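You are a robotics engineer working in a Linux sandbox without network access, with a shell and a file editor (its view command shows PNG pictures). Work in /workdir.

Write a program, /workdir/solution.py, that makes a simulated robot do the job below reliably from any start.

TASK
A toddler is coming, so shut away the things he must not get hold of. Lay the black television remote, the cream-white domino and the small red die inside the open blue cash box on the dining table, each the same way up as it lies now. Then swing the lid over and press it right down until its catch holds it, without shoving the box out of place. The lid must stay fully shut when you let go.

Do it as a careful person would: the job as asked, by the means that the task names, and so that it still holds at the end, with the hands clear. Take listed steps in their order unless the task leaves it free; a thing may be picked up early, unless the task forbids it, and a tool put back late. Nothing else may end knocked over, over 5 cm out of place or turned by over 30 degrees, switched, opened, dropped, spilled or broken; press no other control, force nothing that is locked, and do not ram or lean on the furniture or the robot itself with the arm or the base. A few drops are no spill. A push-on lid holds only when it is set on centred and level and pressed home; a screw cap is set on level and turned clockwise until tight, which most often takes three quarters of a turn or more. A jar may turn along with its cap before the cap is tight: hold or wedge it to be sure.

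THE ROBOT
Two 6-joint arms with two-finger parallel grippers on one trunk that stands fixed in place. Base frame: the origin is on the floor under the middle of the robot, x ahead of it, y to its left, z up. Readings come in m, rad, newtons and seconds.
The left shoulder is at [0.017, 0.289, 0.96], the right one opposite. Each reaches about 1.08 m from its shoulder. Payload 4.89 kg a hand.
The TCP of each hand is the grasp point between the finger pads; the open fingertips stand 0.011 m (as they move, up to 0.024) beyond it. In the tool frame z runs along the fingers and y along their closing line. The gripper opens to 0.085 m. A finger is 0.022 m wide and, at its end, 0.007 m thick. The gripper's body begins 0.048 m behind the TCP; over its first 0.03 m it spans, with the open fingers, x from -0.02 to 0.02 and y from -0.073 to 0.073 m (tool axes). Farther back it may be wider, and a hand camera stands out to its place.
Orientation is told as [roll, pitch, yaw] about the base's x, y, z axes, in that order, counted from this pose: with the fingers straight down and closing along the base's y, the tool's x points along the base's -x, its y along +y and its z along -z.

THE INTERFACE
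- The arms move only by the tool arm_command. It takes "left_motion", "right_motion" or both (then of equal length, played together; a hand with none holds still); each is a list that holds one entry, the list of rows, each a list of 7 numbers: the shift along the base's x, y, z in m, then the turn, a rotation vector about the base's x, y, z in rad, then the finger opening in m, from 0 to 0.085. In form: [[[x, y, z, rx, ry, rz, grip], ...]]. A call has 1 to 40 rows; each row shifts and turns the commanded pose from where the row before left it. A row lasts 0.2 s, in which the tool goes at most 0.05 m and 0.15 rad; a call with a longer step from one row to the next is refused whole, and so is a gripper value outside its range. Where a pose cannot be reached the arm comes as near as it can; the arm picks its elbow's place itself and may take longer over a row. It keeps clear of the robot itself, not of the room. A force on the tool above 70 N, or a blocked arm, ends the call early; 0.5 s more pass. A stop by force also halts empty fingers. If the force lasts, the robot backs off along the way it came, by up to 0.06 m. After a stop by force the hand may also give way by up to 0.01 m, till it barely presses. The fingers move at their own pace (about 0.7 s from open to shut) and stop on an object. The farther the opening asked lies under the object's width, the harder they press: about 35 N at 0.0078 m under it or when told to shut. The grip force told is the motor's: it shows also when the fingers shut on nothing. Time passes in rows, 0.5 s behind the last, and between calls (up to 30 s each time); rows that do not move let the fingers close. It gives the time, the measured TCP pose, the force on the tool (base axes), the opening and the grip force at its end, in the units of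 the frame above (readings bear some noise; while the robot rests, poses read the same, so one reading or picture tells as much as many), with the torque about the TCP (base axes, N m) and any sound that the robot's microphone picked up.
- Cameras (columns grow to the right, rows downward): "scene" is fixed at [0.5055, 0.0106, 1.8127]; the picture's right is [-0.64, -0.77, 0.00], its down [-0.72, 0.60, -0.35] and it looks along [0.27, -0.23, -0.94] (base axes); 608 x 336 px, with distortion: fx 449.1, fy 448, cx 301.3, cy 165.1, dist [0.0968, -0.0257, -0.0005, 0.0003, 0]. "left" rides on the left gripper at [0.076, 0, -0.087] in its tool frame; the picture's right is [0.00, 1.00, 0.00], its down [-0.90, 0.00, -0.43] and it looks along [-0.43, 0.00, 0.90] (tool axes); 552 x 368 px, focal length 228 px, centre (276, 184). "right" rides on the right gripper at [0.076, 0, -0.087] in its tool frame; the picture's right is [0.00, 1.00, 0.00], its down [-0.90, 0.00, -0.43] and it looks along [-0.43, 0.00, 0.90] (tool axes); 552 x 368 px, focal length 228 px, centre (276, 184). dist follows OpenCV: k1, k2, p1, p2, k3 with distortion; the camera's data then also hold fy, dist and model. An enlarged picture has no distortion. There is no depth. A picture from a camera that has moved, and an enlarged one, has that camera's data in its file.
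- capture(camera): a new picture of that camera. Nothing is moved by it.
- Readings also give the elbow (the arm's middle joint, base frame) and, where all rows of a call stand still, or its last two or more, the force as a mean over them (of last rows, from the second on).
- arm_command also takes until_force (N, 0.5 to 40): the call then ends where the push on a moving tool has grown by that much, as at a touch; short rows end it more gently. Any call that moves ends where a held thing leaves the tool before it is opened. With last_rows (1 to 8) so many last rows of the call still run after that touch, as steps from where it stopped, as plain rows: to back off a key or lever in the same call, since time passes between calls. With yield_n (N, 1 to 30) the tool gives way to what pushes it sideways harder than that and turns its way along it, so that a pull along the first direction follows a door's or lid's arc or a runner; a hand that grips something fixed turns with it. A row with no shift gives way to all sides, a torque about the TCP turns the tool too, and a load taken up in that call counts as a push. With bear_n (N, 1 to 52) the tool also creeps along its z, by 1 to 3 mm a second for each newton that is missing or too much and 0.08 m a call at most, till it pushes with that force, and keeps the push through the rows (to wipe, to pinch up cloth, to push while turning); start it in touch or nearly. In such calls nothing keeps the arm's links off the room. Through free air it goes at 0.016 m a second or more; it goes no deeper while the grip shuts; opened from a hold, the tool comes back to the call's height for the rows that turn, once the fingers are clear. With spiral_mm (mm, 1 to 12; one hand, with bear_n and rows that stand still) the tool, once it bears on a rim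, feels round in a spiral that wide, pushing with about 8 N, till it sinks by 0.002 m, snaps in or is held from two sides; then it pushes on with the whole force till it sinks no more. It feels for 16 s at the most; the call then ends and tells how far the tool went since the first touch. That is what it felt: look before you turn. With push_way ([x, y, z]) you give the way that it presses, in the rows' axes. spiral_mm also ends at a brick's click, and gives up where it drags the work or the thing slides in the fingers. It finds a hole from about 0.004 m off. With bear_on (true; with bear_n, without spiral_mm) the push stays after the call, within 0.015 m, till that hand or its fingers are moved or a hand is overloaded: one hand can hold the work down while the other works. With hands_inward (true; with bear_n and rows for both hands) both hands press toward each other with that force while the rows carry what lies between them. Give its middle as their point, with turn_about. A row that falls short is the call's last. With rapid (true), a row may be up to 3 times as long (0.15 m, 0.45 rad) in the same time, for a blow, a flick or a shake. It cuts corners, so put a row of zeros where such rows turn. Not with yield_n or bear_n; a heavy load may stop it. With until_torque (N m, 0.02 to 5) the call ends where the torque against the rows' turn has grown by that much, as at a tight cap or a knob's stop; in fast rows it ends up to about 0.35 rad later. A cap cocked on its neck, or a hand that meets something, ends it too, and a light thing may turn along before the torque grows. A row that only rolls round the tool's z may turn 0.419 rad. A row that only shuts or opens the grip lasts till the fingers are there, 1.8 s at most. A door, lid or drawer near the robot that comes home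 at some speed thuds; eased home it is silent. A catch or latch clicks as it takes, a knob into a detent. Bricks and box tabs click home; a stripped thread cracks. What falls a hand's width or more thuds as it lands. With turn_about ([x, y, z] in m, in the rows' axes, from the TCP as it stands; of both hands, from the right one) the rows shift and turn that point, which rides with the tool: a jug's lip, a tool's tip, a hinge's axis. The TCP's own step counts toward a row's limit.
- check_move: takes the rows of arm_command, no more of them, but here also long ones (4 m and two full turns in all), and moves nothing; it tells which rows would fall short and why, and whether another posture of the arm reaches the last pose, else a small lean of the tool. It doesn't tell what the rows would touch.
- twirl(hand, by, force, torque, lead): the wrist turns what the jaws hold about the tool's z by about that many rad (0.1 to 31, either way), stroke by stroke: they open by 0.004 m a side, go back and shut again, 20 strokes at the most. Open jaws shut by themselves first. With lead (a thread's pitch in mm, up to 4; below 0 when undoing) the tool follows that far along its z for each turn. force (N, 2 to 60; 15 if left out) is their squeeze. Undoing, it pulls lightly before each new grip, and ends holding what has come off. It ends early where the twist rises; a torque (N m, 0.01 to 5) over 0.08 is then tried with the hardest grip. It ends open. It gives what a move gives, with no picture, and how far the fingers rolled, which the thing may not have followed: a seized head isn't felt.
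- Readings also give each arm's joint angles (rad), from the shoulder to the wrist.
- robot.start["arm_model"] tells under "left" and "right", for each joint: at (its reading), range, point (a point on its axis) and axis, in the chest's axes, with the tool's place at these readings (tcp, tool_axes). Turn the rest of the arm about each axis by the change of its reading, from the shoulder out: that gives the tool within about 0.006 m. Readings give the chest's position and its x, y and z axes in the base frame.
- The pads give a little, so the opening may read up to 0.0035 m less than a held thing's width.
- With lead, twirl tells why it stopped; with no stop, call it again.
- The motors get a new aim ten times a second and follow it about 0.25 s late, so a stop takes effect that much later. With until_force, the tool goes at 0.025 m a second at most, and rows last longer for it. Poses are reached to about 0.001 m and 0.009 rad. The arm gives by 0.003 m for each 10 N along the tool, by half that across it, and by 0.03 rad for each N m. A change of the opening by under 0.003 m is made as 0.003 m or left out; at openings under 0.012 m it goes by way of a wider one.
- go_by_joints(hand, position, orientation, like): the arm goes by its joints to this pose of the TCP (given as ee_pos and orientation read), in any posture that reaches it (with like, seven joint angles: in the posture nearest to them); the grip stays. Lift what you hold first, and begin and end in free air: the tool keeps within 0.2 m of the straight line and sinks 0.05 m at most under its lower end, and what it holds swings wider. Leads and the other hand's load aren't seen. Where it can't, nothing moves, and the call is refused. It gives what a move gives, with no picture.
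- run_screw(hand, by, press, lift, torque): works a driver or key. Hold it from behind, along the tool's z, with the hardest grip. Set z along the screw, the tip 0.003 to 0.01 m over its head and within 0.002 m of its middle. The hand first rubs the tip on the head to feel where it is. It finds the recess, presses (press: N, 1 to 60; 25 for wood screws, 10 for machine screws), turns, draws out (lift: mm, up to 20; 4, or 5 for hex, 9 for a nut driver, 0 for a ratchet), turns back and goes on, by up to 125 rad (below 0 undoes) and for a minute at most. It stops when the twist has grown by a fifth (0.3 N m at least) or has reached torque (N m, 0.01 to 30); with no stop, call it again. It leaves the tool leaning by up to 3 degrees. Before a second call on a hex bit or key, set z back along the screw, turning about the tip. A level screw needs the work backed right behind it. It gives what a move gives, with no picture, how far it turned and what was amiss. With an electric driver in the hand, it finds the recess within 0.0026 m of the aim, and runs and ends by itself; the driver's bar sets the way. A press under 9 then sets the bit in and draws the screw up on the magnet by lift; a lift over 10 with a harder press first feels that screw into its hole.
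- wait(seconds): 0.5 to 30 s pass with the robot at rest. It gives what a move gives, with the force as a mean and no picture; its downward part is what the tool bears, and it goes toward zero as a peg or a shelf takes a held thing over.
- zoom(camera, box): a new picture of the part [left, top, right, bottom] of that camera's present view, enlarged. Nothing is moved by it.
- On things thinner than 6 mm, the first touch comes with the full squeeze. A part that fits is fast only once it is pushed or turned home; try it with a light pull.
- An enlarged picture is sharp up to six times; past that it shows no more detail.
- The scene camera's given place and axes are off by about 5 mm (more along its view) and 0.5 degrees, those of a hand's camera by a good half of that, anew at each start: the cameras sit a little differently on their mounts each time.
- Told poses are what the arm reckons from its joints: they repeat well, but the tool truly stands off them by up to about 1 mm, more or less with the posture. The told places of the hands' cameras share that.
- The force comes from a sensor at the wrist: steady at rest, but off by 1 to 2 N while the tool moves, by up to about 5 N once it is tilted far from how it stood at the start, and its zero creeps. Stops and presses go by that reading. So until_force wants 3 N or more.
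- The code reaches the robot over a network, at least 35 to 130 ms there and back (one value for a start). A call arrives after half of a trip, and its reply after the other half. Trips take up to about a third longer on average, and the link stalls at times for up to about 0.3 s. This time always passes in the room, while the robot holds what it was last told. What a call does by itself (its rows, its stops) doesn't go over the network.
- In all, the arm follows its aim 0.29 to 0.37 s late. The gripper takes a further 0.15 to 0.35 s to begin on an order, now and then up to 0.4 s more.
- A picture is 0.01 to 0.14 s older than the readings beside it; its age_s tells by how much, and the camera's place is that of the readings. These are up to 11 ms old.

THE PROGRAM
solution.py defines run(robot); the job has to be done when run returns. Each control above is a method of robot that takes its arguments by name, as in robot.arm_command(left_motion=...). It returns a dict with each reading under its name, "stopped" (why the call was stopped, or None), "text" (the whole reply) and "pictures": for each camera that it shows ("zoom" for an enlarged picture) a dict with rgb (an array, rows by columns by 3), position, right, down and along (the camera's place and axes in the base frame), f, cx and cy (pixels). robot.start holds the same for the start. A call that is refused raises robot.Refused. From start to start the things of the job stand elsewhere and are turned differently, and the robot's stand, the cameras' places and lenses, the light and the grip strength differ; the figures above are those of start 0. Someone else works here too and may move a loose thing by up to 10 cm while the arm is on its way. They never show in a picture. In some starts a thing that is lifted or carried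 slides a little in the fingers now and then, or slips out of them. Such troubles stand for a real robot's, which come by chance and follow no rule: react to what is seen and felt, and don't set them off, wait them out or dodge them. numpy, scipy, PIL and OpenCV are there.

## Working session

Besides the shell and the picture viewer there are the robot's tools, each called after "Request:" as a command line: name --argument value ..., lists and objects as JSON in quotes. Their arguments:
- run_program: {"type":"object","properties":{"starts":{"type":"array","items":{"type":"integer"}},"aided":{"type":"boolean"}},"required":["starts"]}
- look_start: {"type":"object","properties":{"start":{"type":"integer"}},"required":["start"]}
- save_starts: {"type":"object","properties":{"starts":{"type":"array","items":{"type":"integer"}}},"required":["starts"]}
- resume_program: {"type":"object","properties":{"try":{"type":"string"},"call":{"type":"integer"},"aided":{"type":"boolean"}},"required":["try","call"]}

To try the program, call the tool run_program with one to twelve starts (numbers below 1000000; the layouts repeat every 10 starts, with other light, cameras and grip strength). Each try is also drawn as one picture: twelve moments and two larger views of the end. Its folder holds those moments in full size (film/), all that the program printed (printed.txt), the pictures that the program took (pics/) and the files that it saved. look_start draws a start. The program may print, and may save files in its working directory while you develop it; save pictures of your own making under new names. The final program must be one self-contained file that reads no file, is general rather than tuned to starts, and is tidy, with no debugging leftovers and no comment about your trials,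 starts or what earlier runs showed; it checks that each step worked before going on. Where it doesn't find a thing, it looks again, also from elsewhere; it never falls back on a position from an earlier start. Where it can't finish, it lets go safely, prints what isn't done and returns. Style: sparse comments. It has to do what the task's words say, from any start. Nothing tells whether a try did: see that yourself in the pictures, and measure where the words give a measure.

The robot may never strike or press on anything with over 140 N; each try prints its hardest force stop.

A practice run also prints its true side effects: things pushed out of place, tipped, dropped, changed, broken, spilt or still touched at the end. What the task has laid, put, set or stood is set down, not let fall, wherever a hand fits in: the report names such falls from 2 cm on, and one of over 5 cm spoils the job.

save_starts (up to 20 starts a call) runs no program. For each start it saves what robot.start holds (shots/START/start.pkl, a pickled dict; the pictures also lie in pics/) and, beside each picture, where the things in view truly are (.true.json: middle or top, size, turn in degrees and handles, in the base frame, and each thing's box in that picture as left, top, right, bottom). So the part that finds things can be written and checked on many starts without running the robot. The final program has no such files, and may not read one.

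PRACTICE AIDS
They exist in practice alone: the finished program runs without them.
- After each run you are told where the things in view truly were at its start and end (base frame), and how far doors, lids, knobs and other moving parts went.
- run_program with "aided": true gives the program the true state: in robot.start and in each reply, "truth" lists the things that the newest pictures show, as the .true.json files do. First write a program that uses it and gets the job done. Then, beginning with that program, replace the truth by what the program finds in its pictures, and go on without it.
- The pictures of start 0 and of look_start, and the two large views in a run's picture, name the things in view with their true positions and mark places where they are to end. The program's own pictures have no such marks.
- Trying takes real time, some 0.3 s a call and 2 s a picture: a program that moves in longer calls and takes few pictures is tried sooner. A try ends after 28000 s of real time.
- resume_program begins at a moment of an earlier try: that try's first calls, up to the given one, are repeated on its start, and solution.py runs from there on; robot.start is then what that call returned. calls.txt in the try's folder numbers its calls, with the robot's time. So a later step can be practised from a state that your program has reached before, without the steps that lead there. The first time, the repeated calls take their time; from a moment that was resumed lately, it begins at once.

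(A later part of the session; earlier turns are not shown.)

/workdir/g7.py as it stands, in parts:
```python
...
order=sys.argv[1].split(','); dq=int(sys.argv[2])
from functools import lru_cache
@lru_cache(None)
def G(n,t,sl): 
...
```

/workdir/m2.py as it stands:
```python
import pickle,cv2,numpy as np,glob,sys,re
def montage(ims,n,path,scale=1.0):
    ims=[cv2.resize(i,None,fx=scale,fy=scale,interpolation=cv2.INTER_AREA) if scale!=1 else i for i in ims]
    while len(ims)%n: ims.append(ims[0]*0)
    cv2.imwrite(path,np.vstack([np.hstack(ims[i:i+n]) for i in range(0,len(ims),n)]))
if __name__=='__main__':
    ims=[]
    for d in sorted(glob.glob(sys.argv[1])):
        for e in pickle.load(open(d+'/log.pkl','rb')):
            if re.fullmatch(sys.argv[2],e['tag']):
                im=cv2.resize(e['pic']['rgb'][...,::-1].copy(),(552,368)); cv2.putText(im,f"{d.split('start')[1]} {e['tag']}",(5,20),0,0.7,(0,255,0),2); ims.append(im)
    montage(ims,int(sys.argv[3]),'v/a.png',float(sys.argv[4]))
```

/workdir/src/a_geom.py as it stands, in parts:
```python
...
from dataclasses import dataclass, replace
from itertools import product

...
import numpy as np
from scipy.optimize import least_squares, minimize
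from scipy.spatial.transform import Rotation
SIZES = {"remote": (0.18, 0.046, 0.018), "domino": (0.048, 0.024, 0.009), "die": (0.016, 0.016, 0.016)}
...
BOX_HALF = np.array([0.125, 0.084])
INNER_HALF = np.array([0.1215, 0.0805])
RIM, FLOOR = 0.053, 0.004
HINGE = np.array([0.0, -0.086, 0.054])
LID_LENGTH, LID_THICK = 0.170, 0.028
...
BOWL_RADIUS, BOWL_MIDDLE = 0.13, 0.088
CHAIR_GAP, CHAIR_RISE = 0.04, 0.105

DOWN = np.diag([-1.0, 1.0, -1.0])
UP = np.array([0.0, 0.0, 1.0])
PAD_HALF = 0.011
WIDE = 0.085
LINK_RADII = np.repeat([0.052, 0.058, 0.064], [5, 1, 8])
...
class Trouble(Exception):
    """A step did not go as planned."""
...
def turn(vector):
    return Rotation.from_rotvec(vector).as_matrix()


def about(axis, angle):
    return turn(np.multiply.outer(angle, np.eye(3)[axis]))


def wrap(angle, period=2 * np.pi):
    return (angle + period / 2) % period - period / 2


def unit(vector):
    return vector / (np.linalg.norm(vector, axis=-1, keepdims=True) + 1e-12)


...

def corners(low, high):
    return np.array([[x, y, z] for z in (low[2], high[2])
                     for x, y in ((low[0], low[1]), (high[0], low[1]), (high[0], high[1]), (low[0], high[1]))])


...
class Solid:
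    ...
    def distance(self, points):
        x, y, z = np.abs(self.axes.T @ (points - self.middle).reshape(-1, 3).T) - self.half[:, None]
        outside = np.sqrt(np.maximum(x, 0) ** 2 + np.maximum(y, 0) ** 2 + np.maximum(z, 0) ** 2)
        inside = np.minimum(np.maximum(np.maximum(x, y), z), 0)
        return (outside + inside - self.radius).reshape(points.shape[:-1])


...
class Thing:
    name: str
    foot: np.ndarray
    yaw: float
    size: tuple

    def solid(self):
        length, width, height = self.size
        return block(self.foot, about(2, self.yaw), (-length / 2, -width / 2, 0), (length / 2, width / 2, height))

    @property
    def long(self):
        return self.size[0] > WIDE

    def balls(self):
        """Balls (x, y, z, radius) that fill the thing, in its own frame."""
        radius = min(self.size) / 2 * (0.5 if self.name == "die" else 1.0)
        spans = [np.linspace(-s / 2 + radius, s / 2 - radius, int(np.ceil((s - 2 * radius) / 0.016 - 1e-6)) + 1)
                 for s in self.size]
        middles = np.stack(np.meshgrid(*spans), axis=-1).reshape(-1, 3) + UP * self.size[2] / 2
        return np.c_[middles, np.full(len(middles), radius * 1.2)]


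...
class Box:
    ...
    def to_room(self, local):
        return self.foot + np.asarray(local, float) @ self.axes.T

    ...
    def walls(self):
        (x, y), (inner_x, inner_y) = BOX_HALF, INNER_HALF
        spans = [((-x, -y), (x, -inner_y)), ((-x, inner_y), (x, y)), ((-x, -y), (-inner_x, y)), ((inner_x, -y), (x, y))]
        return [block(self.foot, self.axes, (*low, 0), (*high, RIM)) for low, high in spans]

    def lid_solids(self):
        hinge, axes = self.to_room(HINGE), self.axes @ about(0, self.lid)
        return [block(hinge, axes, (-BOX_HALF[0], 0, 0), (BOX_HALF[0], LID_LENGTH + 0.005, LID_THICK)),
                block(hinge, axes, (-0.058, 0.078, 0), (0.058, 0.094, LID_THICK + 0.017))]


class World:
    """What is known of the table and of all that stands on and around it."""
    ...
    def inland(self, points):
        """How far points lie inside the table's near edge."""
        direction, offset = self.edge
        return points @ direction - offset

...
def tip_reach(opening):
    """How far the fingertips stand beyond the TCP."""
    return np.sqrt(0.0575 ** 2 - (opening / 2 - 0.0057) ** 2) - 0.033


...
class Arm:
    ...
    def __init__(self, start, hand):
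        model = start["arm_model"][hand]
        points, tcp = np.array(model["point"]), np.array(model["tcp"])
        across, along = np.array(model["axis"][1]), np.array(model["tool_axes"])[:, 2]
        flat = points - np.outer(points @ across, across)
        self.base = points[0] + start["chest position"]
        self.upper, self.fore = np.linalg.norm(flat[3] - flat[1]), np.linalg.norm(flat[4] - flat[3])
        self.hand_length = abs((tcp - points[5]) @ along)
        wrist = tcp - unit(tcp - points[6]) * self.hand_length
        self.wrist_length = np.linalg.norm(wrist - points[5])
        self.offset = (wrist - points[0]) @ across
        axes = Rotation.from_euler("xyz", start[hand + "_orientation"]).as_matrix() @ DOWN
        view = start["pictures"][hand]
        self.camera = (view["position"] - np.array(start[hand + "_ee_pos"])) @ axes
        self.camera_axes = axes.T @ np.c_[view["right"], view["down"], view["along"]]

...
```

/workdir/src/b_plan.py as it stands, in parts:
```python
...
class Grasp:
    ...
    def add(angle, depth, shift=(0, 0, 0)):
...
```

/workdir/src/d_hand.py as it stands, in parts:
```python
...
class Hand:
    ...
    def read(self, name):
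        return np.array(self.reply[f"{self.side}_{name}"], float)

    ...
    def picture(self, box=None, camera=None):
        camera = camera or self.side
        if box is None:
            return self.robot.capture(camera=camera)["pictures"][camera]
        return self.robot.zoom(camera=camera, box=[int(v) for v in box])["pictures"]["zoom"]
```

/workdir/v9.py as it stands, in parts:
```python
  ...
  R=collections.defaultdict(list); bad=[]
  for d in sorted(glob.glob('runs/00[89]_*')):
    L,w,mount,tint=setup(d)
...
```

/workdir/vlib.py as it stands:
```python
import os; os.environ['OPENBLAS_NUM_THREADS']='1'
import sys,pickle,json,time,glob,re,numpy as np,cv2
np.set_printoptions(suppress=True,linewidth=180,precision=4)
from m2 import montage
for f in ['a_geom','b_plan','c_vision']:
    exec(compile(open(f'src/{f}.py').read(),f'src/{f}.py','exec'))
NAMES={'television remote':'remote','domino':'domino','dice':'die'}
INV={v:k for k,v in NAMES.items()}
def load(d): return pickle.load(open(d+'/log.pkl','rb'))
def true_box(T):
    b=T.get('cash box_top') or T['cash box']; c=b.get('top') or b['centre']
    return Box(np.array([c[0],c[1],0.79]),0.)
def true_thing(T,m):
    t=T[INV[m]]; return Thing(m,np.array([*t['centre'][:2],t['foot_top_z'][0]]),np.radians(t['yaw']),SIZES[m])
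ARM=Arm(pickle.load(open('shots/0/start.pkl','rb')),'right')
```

View /workdir/v/a.png

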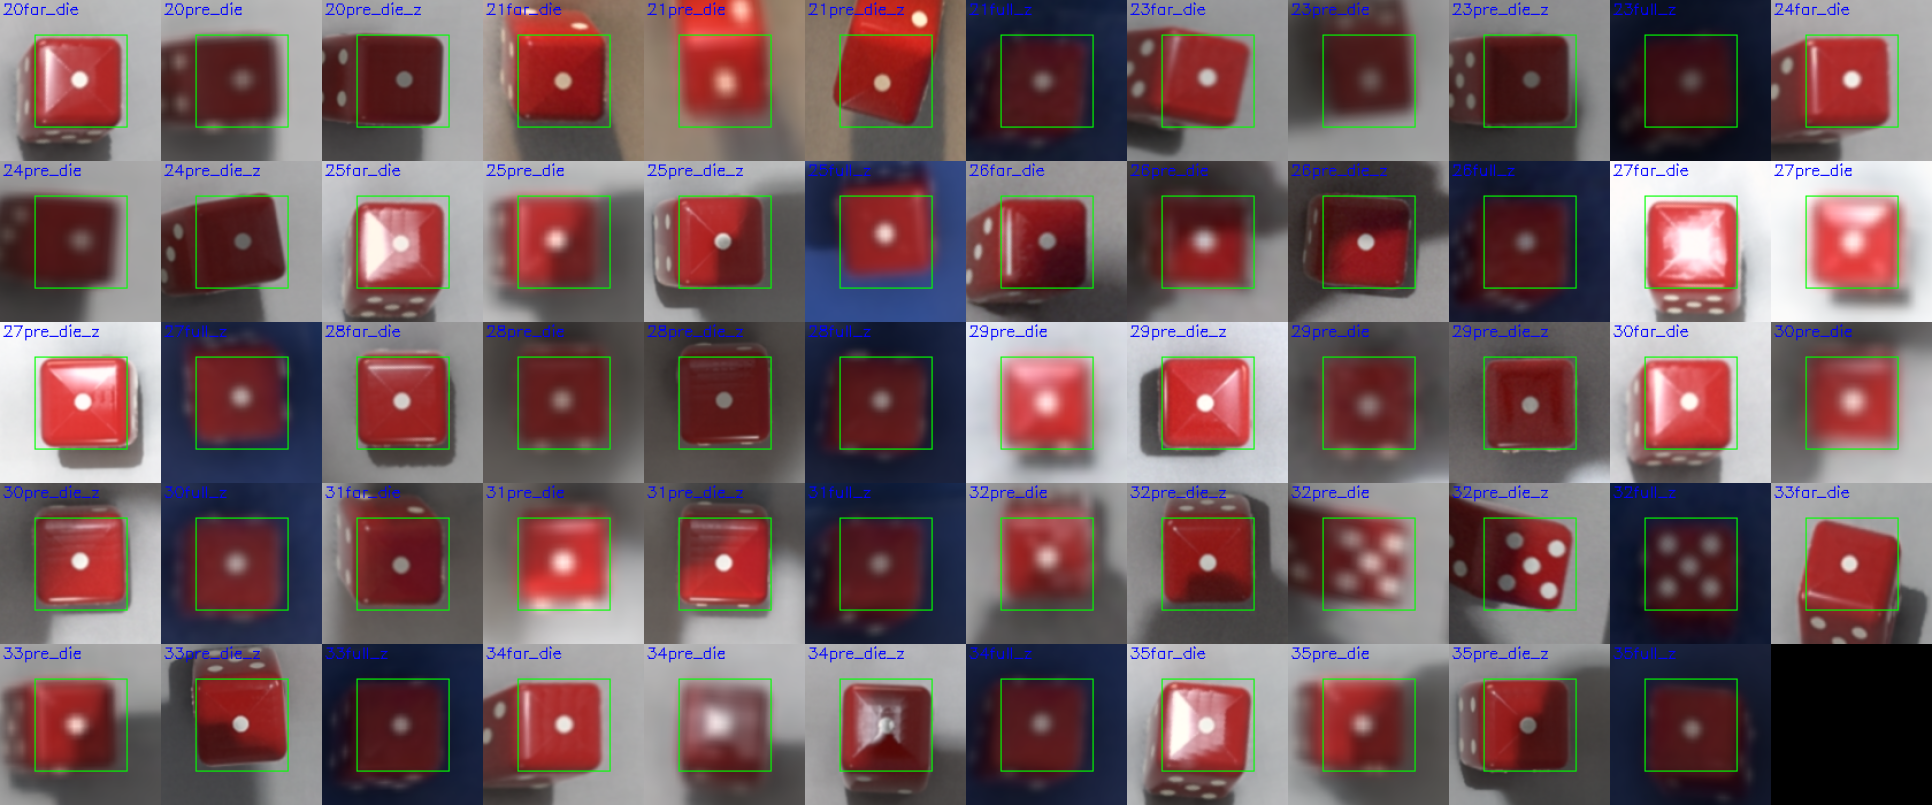

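```bash
cd /workdir && cp -r src src_old && cat > src/c_vision.py <<'E'


# ---------------------------------------------------------------- seeing

def blur(image, sigma):
    return cv2.GaussianBlur(image, (0, 0), sigma)


def soft(values):
    return values / (1 + np.abs(values))


def sample(image, pixels):
    flat = pixels.reshape(-1, 2).astype(np.float32)
    rows = np.resize(flat, (len(flat) // 1024 + 1, 1024, 2))
    values = cv2.remap(image, rows, None, cv2.INTER_LINEAR, borderMode=cv2.BORDER_REPLICATE)
    return values.ravel()[:len(flat)].reshape(pixels.shape[:-1])


class View:
    """A picture, its camera and the parts of it that the camera's own hand leaves free."""

    def __init__(self, picture, arm=None, opening=WIDE, mount=(0,) * 6, tint=None):
        rgb, self.f, self.centre = picture["rgb"], picture["f"], np.array([picture["cx"], picture["cy"]]) - 0.5
        if "dist" in picture:
            lens = np.array([[self.f, 0, self.centre[0]], [0, picture["fy"], self.centre[1]], [0, 0, 1]])
            rgb = cv2.undistort(rgb, lens, np.array(picture["dist"]), None, lens * [1, self.f / picture["fy"], 1])
        self.told = np.array(picture["position"]), np.c_[picture["right"], picture["down"], picture["along"]]
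        self.remount(np.array(mount))
        self.free = np.pad(np.ones((rgb.shape[0] - 6, rgb.shape[1] - 6), np.float32), 3)
        self.pads = []
        if arm is not None:
            self.mask_hand(arm, opening)
        if tint is None:
            pixels = rgb[self.free > 0][::7] + 1.0
            pale = pixels[pixels.min(1) >= np.median(pixels.min(1))]
            tint = np.median(pale / pale.mean(1, keepdims=True), axis=0)
        self.tint = tint
        self.rgb = blur((rgb / tint).astype(np.float32), 0.7)
        self.red, self.green, self.blue = np.log(self.rgb + 12).transpose(2, 0, 1)

    def remount(self, mount):
        """Corrects the camera's told place by a shift and a turn in its own axes."""
        eye, axes = self.told
        self.eye, self.axes = eye + axes @ mount[:3], axes @ turn(mount[3:])

    def project(self, points):
        local = (points - self.eye) @ self.axes
        return local[..., :2] / np.maximum(local[..., 2:], 0.01) * self.f + self.centre

    def cover(self, shapes):
        """Mask of the convex hulls of groups of points."""
        mask = np.zeros(self.free.shape, np.uint8)
        for shape in shapes:
            if ((shape - self.eye) @ self.axes[:, 2]).max() > 0:
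                cv2.fillConvexPoly(mask, cv2.convexHull(np.round(self.project(shape) * 4).astype(np.int32)), 1, shift=2)
        return mask.astype(np.float32)

    def mask_hand(self, arm, opening):
        tip, face = tip_reach(opening), opening / 2
        pad = corners((-PAD_HALF, face, tip - 0.035), (PAD_HALF, face + 0.0075, tip))
        finger = corners((-0.014, face - 0.003, tip - 0.045), (0.014, face + 0.012, tip + 0.003))
        links = np.r_[corners((-0.02, face - 0.003, tip - 0.055), (0.016, face + 0.034, tip - 0.042)),
                      corners((-0.02, 0.004, -0.085), (0.02, 0.06, -0.075))]
        palm = corners((-0.036, 0, -0.1), (0.036, 0.045, -0.068))
        eye, axes = self.told
        parts = [eye + (part * [1, side, 1] - arm.camera) @ arm.camera_axes @ axes.T
                 for part in (pad, finger, links, palm) for side in (-1, 1)]
        self.pads = parts[:2]
        self.free *= 1 - self.cover(parts)

    def box_blue(self, least=0.12):
        return np.clip((self.blue - 0.7 * self.red - 0.3 * self.green - least) / 0.3, 0, 1)


def box_shapes(box):
    """Points whose convex hulls are the box's body and its lid, with their rounded edges."""
    angles = np.radians(np.add.outer(np.arange(0, 360, 90), [0, 30, 60, 90]))
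    middles = np.array([[1, 1], [-1, 1], [-1, -1], [1, -1]])[:, None] * (BOX_HALF - 0.007)

    def ring(radius, height):
        points = middles + radius * np.stack([np.cos(angles), np.sin(angles)], axis=-1)
        return np.c_[points.reshape(-1, 2), np.full(16, height)]

    body = np.r_[ring(0.007, 0), ring(0.007, RIM)]
    lid = np.r_[ring(0.007, 0), ring(0.007, 0.019), ring(0.004, 0.025), ring(-0.002, LID_THICK)] - HINGE * [0, 1, 0]
    return [box.to_room(body), box.to_room(HINGE + lid @ about(0, box.lid).T)]


def search_box(views):
    """The open box, roughly, with nothing known beforehand; None where there is none."""
    seeds, gains = [], []
    for view in views:
        blue = view.box_blue() * view.free
        gains.append((3 * blue - view.free) / (2 * blue.sum() + 2000))
        _, _, stats, middles = cv2.connectedComponentsWithStats((blue > 0.9).astype(np.uint8))
        for k in 1 + np.argsort(-stats[1:, 4])[:2]:
            ray = view.axes @ [*(middles[k] - view.centre), view.f]
            for area, yaw in product((0.02, 0.03, 0.04, 0.055, 0.07), np.radians(np.arange(0, 360, 30))):
                seeds.append([*(view.eye + ray * np.sqrt(area / stats[k, 4]) - about(2, yaw) @ [0, -0.06, 0.08]), yaw])

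    def misfit(values):
        shapes = box_shapes(Box(np.array(values[:3]), values[3]))
        return -np.mean([np.vdot(view.cover(shapes), gain) for view, gain in zip(views, gains)])

    simplex = np.r_[np.zeros((1, 4)), np.diag([0.04, 0.04, 0.04, 0.3])]
    fits = [minimize(misfit, seed, method="Nelder-Mead", options=dict(initial_simplex=seed + simplex, xatol=0.002, fatol=0.002))
            for seed in sorted(seeds, key=misfit)[:16]]
    best = min(fits, key=lambda fit: fit.fun, default=None)
    return Box(best.x[:3], best.x[3]) if best and best.fun < -0.2 else None


def trace(view, shape, inside, free, reach, count):
    """Points on a convex shape's outline, as blends of its corners, with their normals and the edges found there."""
    pixels = view.project(shape)
    hull = cv2.convexHull(pixels.astype(np.float32), returnPoints=False)[:, 0]
    sides = pixels[np.roll(hull, -1)] - pixels[hull]
    ends = np.r_[0, np.cumsum(np.linalg.norm(sides, axis=1))]
    side, share = np.divmod(np.interp(np.linspace(0, ends[-1], count, False), ends, np.arange(len(ends))), 1)
    side, share, one = side.astype(int), share[:, None], np.eye(len(shape))
    blends = one[hull[side]] * (1 - share) + one[np.roll(hull, -1)[side]] * share
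    middles, normals = view.project(blends @ shape), unit(sides[side] @ [[0, -1], [1, 0]])
    steps = np.arange(-reach, reach + 0.1, 0.5)
    probes = middles[:, None] + steps[:, None] * normals[:, None]
    profiles = sample(inside, probes)
    good = (sample(free, probes).min(1) > 0.9) & (profiles[:, 0] > 0.5) & (profiles[:, -1] < 0.5)
    if reach > 5:
        offsets = steps[np.cumsum(profiles - 0.5, axis=1).argmax(1)]
    else:
        rise = np.diff(sample(view.rgb[..., 0], probes), axis=1)
        peaks = np.maximum(rise - 0.6 * rise.max(1, keepdims=True), 0) + 1e-6
        offsets = peaks @ (steps[1:] - 0.25) / peaks.sum(1)
    return blends[good], normals[good], (middles + offsets[:, None] * normals)[good]


def fit_box(views, box, mount):
    """Fits the outlines of the box and the finger pads to a hand's views; gives the box and how the camera sits."""
    values = np.r_[box.foot, box.yaw, box.lid, 0, mount]
    usual = np.r_[values[:5], np.zeros(7)]
    spread = np.r_[0.02, 0.02, 0.02, 0.1, 0.03, 1, np.repeat([0.003, 0.005], 3)]

    def shapes_for(values):
        for view in views:
            view.remount(values[6:])
        return box_shapes(Box(values[:3], *values[3:5]))

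    def misses(values):
        shapes, bleed = shapes_for(values), values[5]
        return np.concatenate([((view.project(blends @ (shapes + view.pads)[part]) - found) * normals).sum(1) + bleed
                               for view, part, blends, normals, found in traces])

    for reach in (16, 12, 7, 4, 4):
        shapes, traces = shapes_for(values), []
        for view in views:
            blue, light = view.box_blue(), view.rgb[..., 1]
            dark = np.clip(1.2 - 2 * light / np.percentile(light, 75), 0, 1)
            for k in (0, 1):
                free = view.free * (1 - view.cover([shapes[1 - k]]))
                traces.append((view, k, *trace(view, shapes[k], blue, free, reach, 150)))
                traces.append((view, 2 + k, *trace(view, view.pads[k], dark, 1 - blue, reach, 40)))
        for _ in range(3):
            miss = misses(values)
            slopes = np.array([misses(values + step) - miss for step in 1e-4 * np.diag(spread)]).T / 1e-4
            weights = 0.1 / (1 + (miss / (0.2 * reach)) ** 2)
            pull = slopes.T @ (weights * miss) + (values - usual) / spread
            values = values - spread * np.linalg.solve(slopes.T * weights @ slopes + np.eye(12), pull)
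    if (np.abs(misses(values)) < 1.5).sum() < 50 * len(views):
        raise Trouble("the box's outline does not fit the pictures")
    return Box(values[:3], *values[3:5]), values[6:]


def pooled(views, images, masks, points):
    """Mean of the images over all views and over the last axis of points, which is a function of the view."""
    total = weight = 0
    for view, image, mask in zip(views, images, masks):
        pixels = view.project(points(view))
        total, weight = total + sample(image * mask, pixels).mean(-1), weight + sample(mask, pixels).mean(-1)
    return total / (weight + 0.3)


def find_edge(views, box):
    """The table's edge toward the robot, where its grey gives way to wood, as inward direction and offset."""
    angles, gaps = np.meshgrid(np.radians(np.arange(-45, 46, 1.0)), np.arange(0.09, 0.7, 0.004))
    axes = about(2, angles.ravel())
    inward, feet = axes[:, :, 0], box.foot - gaps.reshape(-1, 1) * axes[:, :, 0]
    points = feet[:, None] + np.linspace(-0.45, 0.45, 25)[:, None] * axes[:, None, :, 1]
    wood = [np.clip((view.red - view.blue) / 0.3, 0, 1) for view in views]
    masks = [view.free * (1 - view.cover(box_shapes(box))) for view in views]
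    outer, inner = (pooled(views, wood, masks, lambda _: points + shift * inward[:, None]) for shift in (-0.006, 0.006))
    best = np.argmax(outer - inner)
    if outer[best] - inner[best] < 0.15:
        raise Trouble("the table's edge is not to be seen")
    return inward[best], feet[best] @ inward[best]


def find_bowl(views, world):
    """The foot of the glass bowl, a round patch of fine detail that keeps its place in all views, or None."""
    feet = (world.box.foot + flat_grid(0.6, 0.008)).reshape(-1, 3)
    feet = feet[(world.inland(feet) > 0.1) & (np.min([wall.distance(feet) for wall in world.box.walls()], axis=0) > 0.07)]
    circle = about(2, np.arange(24) * np.pi / 12)[:, :, 0]
    details = [np.clip(blur(np.abs(view.green - blur(view.green, 1.5)), 1.0) / 0.02 - 0.4, 0, 1) for view in views]
    masks = [cv2.erode(view.free * (1 - view.cover(box_shapes(world.box))), np.ones((7, 7))) for view in views]

    def on_ring(radius, height):
        middles = feet[:, None] + UP * height
        return pooled(views, details, masks, lambda view: middles + radius * unit(np.cross(middles - view.eye, circle)))

    scores = on_ring(0.03, 0.015) + sum(weight * on_ring(share * BOWL_RADIUS, BOWL_MIDDLE)
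                                        for share, weight in ((0.81, 1), (0.94, 1), (1.12, -2)))
    return feet[scores.argmax()] if scores.max() > 1 else None


def clear_of(view, world, name):
    """Where in the view nothing stands before the table or the box's inside, but for the named thing."""
    body, _ = box_shapes(world.box)
    mouth = world.box.to_room(corners((*-INNER_HALF, RIM), (*INNER_HALF, RIM)))
    others = [thing.solid() for thing in world.things.values() if thing.name != name]
    shapes = [solid.middle + corners(-solid.half - 0.001, solid.half + 0.001) @ solid.axes.T
              for solid in world.box.lid_solids() + others]
    if world.bowl is not None:
        directions = unit(np.array(list(product((-2, -1, 1, 2), repeat=3))))
        shapes.append(world.bowl + UP * BOWL_MIDDLE + BOWL_RADIUS * directions)
    clear = 1 - cv2.dilate(view.cover([body]), np.ones((3, 3))) + view.cover([mouth])
    return view.free * clear * (1 - view.cover(shapes)) > 0


def look_of(view, world, name):
    """A picture in which the thing is lighter than the table and the box's floor; NaN where it would be hidden."""
    if name == "remote":
        look = -view.green / 0.2 - 10 * view.box_blue(0.3)
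    elif name == "domino":
        look = (view.red - view.blue + view.green) / 0.12
    else:
        look = (view.red - view.green) / 0.15
    return np.where(clear_of(view, world, name), look, np.nan)


def outline_scores(layers, thing, spots, step, count=8):
    """How well the thing's four sides show, about 1 at best, if it lies at each of the spots (x, y, z, yaw)."""
    length, width, height = thing.size
    normals = about(2, np.arange(4) * np.pi / 2)[:, None, :, 0]
    along = np.linspace(-0.75, 0.75, count)[:, None] * np.cross(UP, normals)
    axes = about(2, spots[:, 3]).transpose(0, 2, 1)[:, None]
    points = spots[:, None, None, :3] + ((normals + along) * [length / 2, width / 2, 0]) @ axes
    normals = normals @ axes
    total = weight = marks = 0
    for view, look in layers:
        facing = ((view.eye - points[:, :, :1]) * normals).sum(-1, keepdims=True) > 0
        rim = points + UP * height * (~facing | (thing.name == "domino"))
        reach = max(step, 1.2 * np.linalg.norm(view.eye - spots[0, :3]) / view.f)
        inner, outer = (sample(look, view.project(rim + k * reach * normals)) for k in (-1, 1))
        contrast = soft(inner - outer)
        if thing.name == "domino":
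            # In a shadow the domino is darker than the table, but its dark middle line still shows.
            contrast = np.maximum(contrast, -0.35 * contrast)
            bar = (rim[:, 0] + rim[:, 2, ::-1]) / 2
            left, middle, right = (sample(look, view.project(bar + k * (0.002 + reach) * normals[:, 0])) for k in (-1, 0, 1))
            marks = marks + np.nansum(soft(np.minimum(left, right) - middle).clip(0), axis=-1) / count
        total, weight = total + np.nansum(contrast, axis=-1) / count, weight + np.isfinite(contrast).mean(-1)
    sides = (total + 0.03) / (weight + 0.15)
    return 0.6 * sides.mean(-1) + 0.4 * sides.min(-1) + 0.25 * marks / (weight.mean(-1) + 0.15)


def likely_spots(layers, world, thing, radius):
    """A few distinct spots within the radius of the thing's foot where its outline fits roughly."""
    length, width, height = thing.size
    cell = width / 6
    feet = thing.foot + flat_grid(radius, cell)
    feet[..., 2] = world.support(feet)
    edges = [soft(np.hypot(*np.gradient(sample(look, view.project(feet + UP * height / 2))))) ** 2 for view, look in layers]
    edges = np.nansum(edges, axis=0) / (np.isfinite(edges).sum(0) + 0.3)
    busy = blur(edges, np.sqrt(length * width) / cell / 2).ravel()
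    feet = feet.reshape(-1, 3)[np.argsort(-busy)]
    feet = feet[(world.inland(feet) > width / 3) & (world.inland(feet) < TABLE_REACH)][:2000]
    yaws = np.arange(0, thing.period, 2.5 * cell / length)
    spots = np.c_[np.repeat(feet, len(yaws), axis=0), np.tile(yaws, len(feet))]
    if not len(spots):
        return []
    scores, best = outline_scores(layers, thing, spots, cell, 3), []
    for _ in range(6):
        best.append(spots[scores.argmax()])
        scores[np.linalg.norm(spots[:, :2] - best[-1][:2], axis=1) < width] = -1
    return best


def find_thing(views, world, thing, radius, known=True):
    """The thing as it lies within the radius of its foot, or None; a place already known needs less evidence."""
    layers = [(view, look_of(view, world, thing.name)) for view in views]
    length, width, _ = thing.size
    random, best, best_score = np.random.default_rng(0), None, 0.48 if thing.name == "domino" else 0.42
    for spot in [np.r_[thing.foot, thing.yaw]] * known + likely_spots(layers, world, thing, radius):
        spots, scores = spot[None], np.zeros(1)
        for scale in width / 6 * np.array([1, 1, 0.6, 0.35, 0.2, 0.1]):
            spots = np.repeat(spots[np.argsort(-scores)[:4]], 40, axis=0)
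            spots[1:] += scale * random.normal(size=spots[1:].shape) * [0.7, 0.7, 0, 2 / length]
            spots[:, 2] = world.support(spots[:, :3])
            spots[:, 3] = thing.yaw + wrap(spots[:, 3] - thing.yaw, thing.period)
            moved = np.linalg.norm(spots[:, :3] - thing.foot, axis=1) + abs(spots[:, 3] - thing.yaw) * (length - width) / 2
            scores = outline_scores(layers, thing, spots, max(scale, width / 16)) + known * 0.12 * np.exp(-(moved / width) ** 2)
        if scores.max() > best_score:
            best, best_score = spots[scores.argmax()], scores.max()
    return None if best is None else replace(thing, foot=best[:3], yaw=best[3])


def shows_top(view, thing):
    """Whether the remote's red key or the domino's dark line faces up."""
    top, axes = thing.foot + UP * thing.size[2], about(2, thing.yaw)
    if thing.long:
        ends = np.array([[[x * side, 0, 0] for x in np.arange(0.058, 0.08, 0.002)] for side in (-1, 1)])
        redness = sample(view.red - view.green, view.project(top + ends @ axes.T))
        return np.ptp(np.median(redness, axis=1)) > 0.08
    across = np.array([[[x, y, 0] for y in (-0.005, 0, 0.005)] for x in np.arange(-0.007, 0.007, 0.0004)])
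    light = sample(view.green, view.project(top + across @ axes.T)).mean(1)
    return min(light[:5].max(), light[-5:].max()) - light[5:-5].min() > 0.1


def count_pips(view, world, die):
    """The pips on the die's faces that show clearly, by the face's number in FACES; the six is blank."""
    clear, middle, counts = clear_of(view, world, "die").astype(np.float32), die.solid().middle, {}
    patch = flat_grid(0.01, 0.0005)
    ring = (np.abs(np.linalg.norm(flat_grid(0.003, 0.0005), axis=-1) - 0.0025) < 0.0003).astype(np.uint8)
    for face, normal in enumerate(FACES @ about(2, die.yaw).T):
        if unit(view.eye - middle) @ normal < 0.42:
            continue
        across = about(2, die.yaw)[:, 0] if face == 0 else np.cross(UP, normal)
        pixels = view.project(middle + normal * die.size[0] / 2 + patch @ np.array([across, np.cross(normal, across), normal]))
        white = blur(sample(view.green, pixels), 1)
        dots = ((white - cv2.dilate(white, ring) > 0.08) & (np.abs(patch).max(-1) < 0.0066)).astype(np.uint8)
        inner = np.abs(patch).max(-1) < 0.0051
        redness = sample(view.red - view.green, pixels)[inner & (cv2.dilate(dots, np.ones((9, 9))) == 0)]
        glare = (redness < max(0.25, 0.5 * np.median(redness))).mean() if redness.size else 1
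        if sample(clear, pixels)[inner].min() > 0.5 and glare < 0.08:
            counts[face] = cv2.connectedComponents(dots)[0] - 1 or 6
    return counts


def settle(readings, question):
    """The answer that the readings of the die's faces bear out, or None; opposite faces add up to seven."""
    support = {}
    for up, ahead, left in product(range(1, 7), repeat=3):
        faces = (up, ahead, left, 7 - ahead, 7 - left, 7 - up)
        if len(set(faces)) == 6:
            votes = sum(0.7 if count == 6 else 1 for face, count in readings if faces[face] == count)
            support[question(faces)] = max(support.get(question(faces), 0), votes)
    best, second = sorted(support, key=support.get, reverse=True)[:2]
    return best if support[best] - support[second] > 0.9 else None
E
python - <<'E'
s=open('/workdir/src/a_geom.py').read()
s=s.replace("from itertools import product","from functools import lru_cache\nfrom itertools import product").replace("import least_squares, minimize","import minimize")
s=s.replace("CHAIR_GAP, CHAIR_RISE = 0.04, 0.105\n","CHAIR_GAP, CHAIR_RISE = 0.04, 0.105\nTABLE_REACH = 0.5\n")
s=s.replace("PAD_HALF = 0.011\n","FACES = np.array([[0, 0, 1], [1, 0, 0], [0, 1, 0], [-1, 0, 0], [0, -1, 0], [0, 0, -1]])\nPAD_HALF = 0.011\n")
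s=s.replace('''def corners(low, high):''','''def flat_grid(radius, step):
    span = np.arange(-round(radius / step), round(radius / step) + 1) * step
    return np.stack(np.meshgrid(span, span, [0]), axis=-1)[:, :, 0]


def corners(low, high):''')
s=s.replace('''    def balls(self):''','''    @property
    def period(self):
        return np.pi if self.size[0] > self.size[1] else np.pi / 2

    def balls(self):''')
open('/workdir/src/a_geom.py','w').write(s)
E
cat > v2.py <<'E'
from vlib import *
import vlib
def mkview(e,mount=np.zeros(6),tint=None):
    return View(e['pic'],tint=tint) if 'scene' in e['tag'] else View(e['pic'],ARM,e['width'],mount,tint)
def setup(d):
    L=load(d); F={}
    for e in L: F.setdefault(e['tag'],e)
    tb=true_box(F['box']['truth']); views=[mkview(F[t]) for t in ('start_right','box','back','full') if t in F]
    box,mount=fit_box(views,tb,np.zeros(6)); w=World(box); w.edge=(np.array([1.,0,0]),tb.foot[0]-.22); w.bowl=tb.foot+[.23,-.23,0]
    return L,w,mount,views[2].tint
def err(th,tt):
    return ((th.foot-tt.foot)[:2]*1000).round(1), round(float(np.degrees(wrap(th.yaw-tt.yaw,th.period))),1)
E
cat > v7.py <<'E'
from v2 import *
tags=sys.argv[1]
for d in sorted(glob.glob('runs/010_*')):
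    L={e['tag']:e for e in load(d)}; T=L['F']['truth']; tb=true_box(T); views=[mkview(L[t]) for t in tags]
    box=search_box([mkview(L['start_scene']),mkview(L['start_right']),views[0]])
    box,mount=fit_box(views,box,np.zeros(6)); w=World(box)
    w.edge=find_edge(views,box); w.bowl=find_bowl(views,w); print(d[-2:],((box.foot-tb.foot)*1000).round(1),((w.bowl-tb.foot-[.23,-.23,0])*1000).round(),end=' ')
    for n in SIZES:
        th=find_thing(views,w,Thing(n,box.foot,0,SIZES[n]),0.6,False); tt=true_thing(T,n); w.things[n]=th
        print('|',n,*err(th,tt),''.join(str(int(shows_top(v,th))) for v in views) if n!='die' else '',end=' ')
    print()
E
cat > v10.py <<'E'
from v2 import *
ims=[]
for d in sorted(glob.glob('runs/00[89]_*')):
    L,w,mount,tint=setup(d)
    for e in L:
        if e['tag'] not in ('pre_die_z','far_die','full_z','slide_die_z'): continue
        T=e['truth']; v=mkview(e,mount,tint); w.things={m:true_thing(T,m) for m in SIZES}; tt=w.things['die']
        th=find_thing([v],w,tt,0.03)
        if th is None: continue
        c=count_pips(v,w,th); p=v.project(th.solid().middle); h=int(0.02*v.f/np.linalg.norm(v.eye-th.foot))
        im=cv2.resize(cv2.getRectSubPix(np.ascontiguousarray(v.rgb[...,::-1]),(2*h,2*h),tuple(map(float,p))),(160,160)).clip(0,255).astype(np.uint8)
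        cv2.putText(im,d[-2:]+e['tag'],(2,12),0,0.45,(255,0,0),1); cv2.putText(im,str(c).replace(' ',''),(2,154),0,0.6,(0,255,0),2); ims.append(im)
montage(ims,11,'v/a.png',1)
E
(python v7.py AEBCFD > a.txt & python v10.py; wait); cat a.txt
```

```text
36 [-0.6 -0.7 -2.7] [ -7. -11.  -3.] | remote [-1.7  0.8] -0.5 110111 | domino [-0.7 -0.9] -0.1 001101 | die [-0.1  0.3] 4.5  
37 [-0.8  1.1 -0.7] [ 1. -1. -1.] | remote [-0.9  1. ] 0.5 101111 | domino [-0.9 -0.1] -1.0 000111 | die [-1.  -0.4] -0.2  
38 [ 0.  -1.2 -2.9] [ -6. -11.  -3.] | remote [-0.2 -1.8] -0.0 101111 | domino [-0.3 -2. ] -0.2 100111 | die [-0.6 -2.1] 6.0  
39 [ 0.1 -0.5 -2.6] [-6. -2. -3.] | remote [-0.2 -0.2] -0.3 100111 | domino [ 0.1 -1.4] 0.3 000110 | die [ 1.6 -2.4] 2.3  
40 [-0.1  0.5 -1.2] [-6. -1. -1.] | remote [-0.4 -0.4] -0.2 101111 | domino [-0.6 -0.4] 0.3 100111 | die [ 0.9 -0.8] -1.9  
41 [ 0.4 -1.  -0.2] [-6. -3. -0.] | remote [-0.4 -1. ] 0.6 100111 | domino [ 0.1 -1.2] 0.2 000111 | die [-0.3 -0.7] 2.3  
42 [ 1.4 -0.9 -2.1] [-5. -3. -2.] | remote [ 1.  -1.4] 0.0 110111 | domino [ 0.9 -1.3] 0.5 001111 | die [ 2.8 -2.2] -1.1  
43 [ 0.8  0.5 -1.5] [-5. -1. -1.] | remote [-0.4  0.6] 0.1 101111 | domino [ 0.1 -0.1] -0.8 001101 | die [1.7 0.1] -14.3  
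44 [-0.1  0.7 -1.2] [-6. -9. -1.] | remote [-1.7  0.6] -0.3 101111 | domino [-1.   0.2] -0.7 100111 | die [0.4 0. ] -2.0  
45 [ 0.3 -1.1 -1.9] [-6. -3. -2.] | remote [-0.6  0.5] -2.0 111111 | domino [-0.5 -1.2] -0.3 101101 | die [ 0.2 -1.6] -3.6  
46 [ 0.7 -1.1 -0.8] [  3. -11.  -1.] | remote [-1.6 -1.2] -0.2 111111 | domino [-0.2 -2.3] -0.4 101111 | die [-0.4 -1.6] 0.0  
47 [-0.8  1.6  0.4] [-7. -0.  0.] | remote [-1.5  0.5] -0.5 111101 | domino [-1.3 -0.4] -0.6 000111 | die [-1.1 -1. ] -1.5  
```

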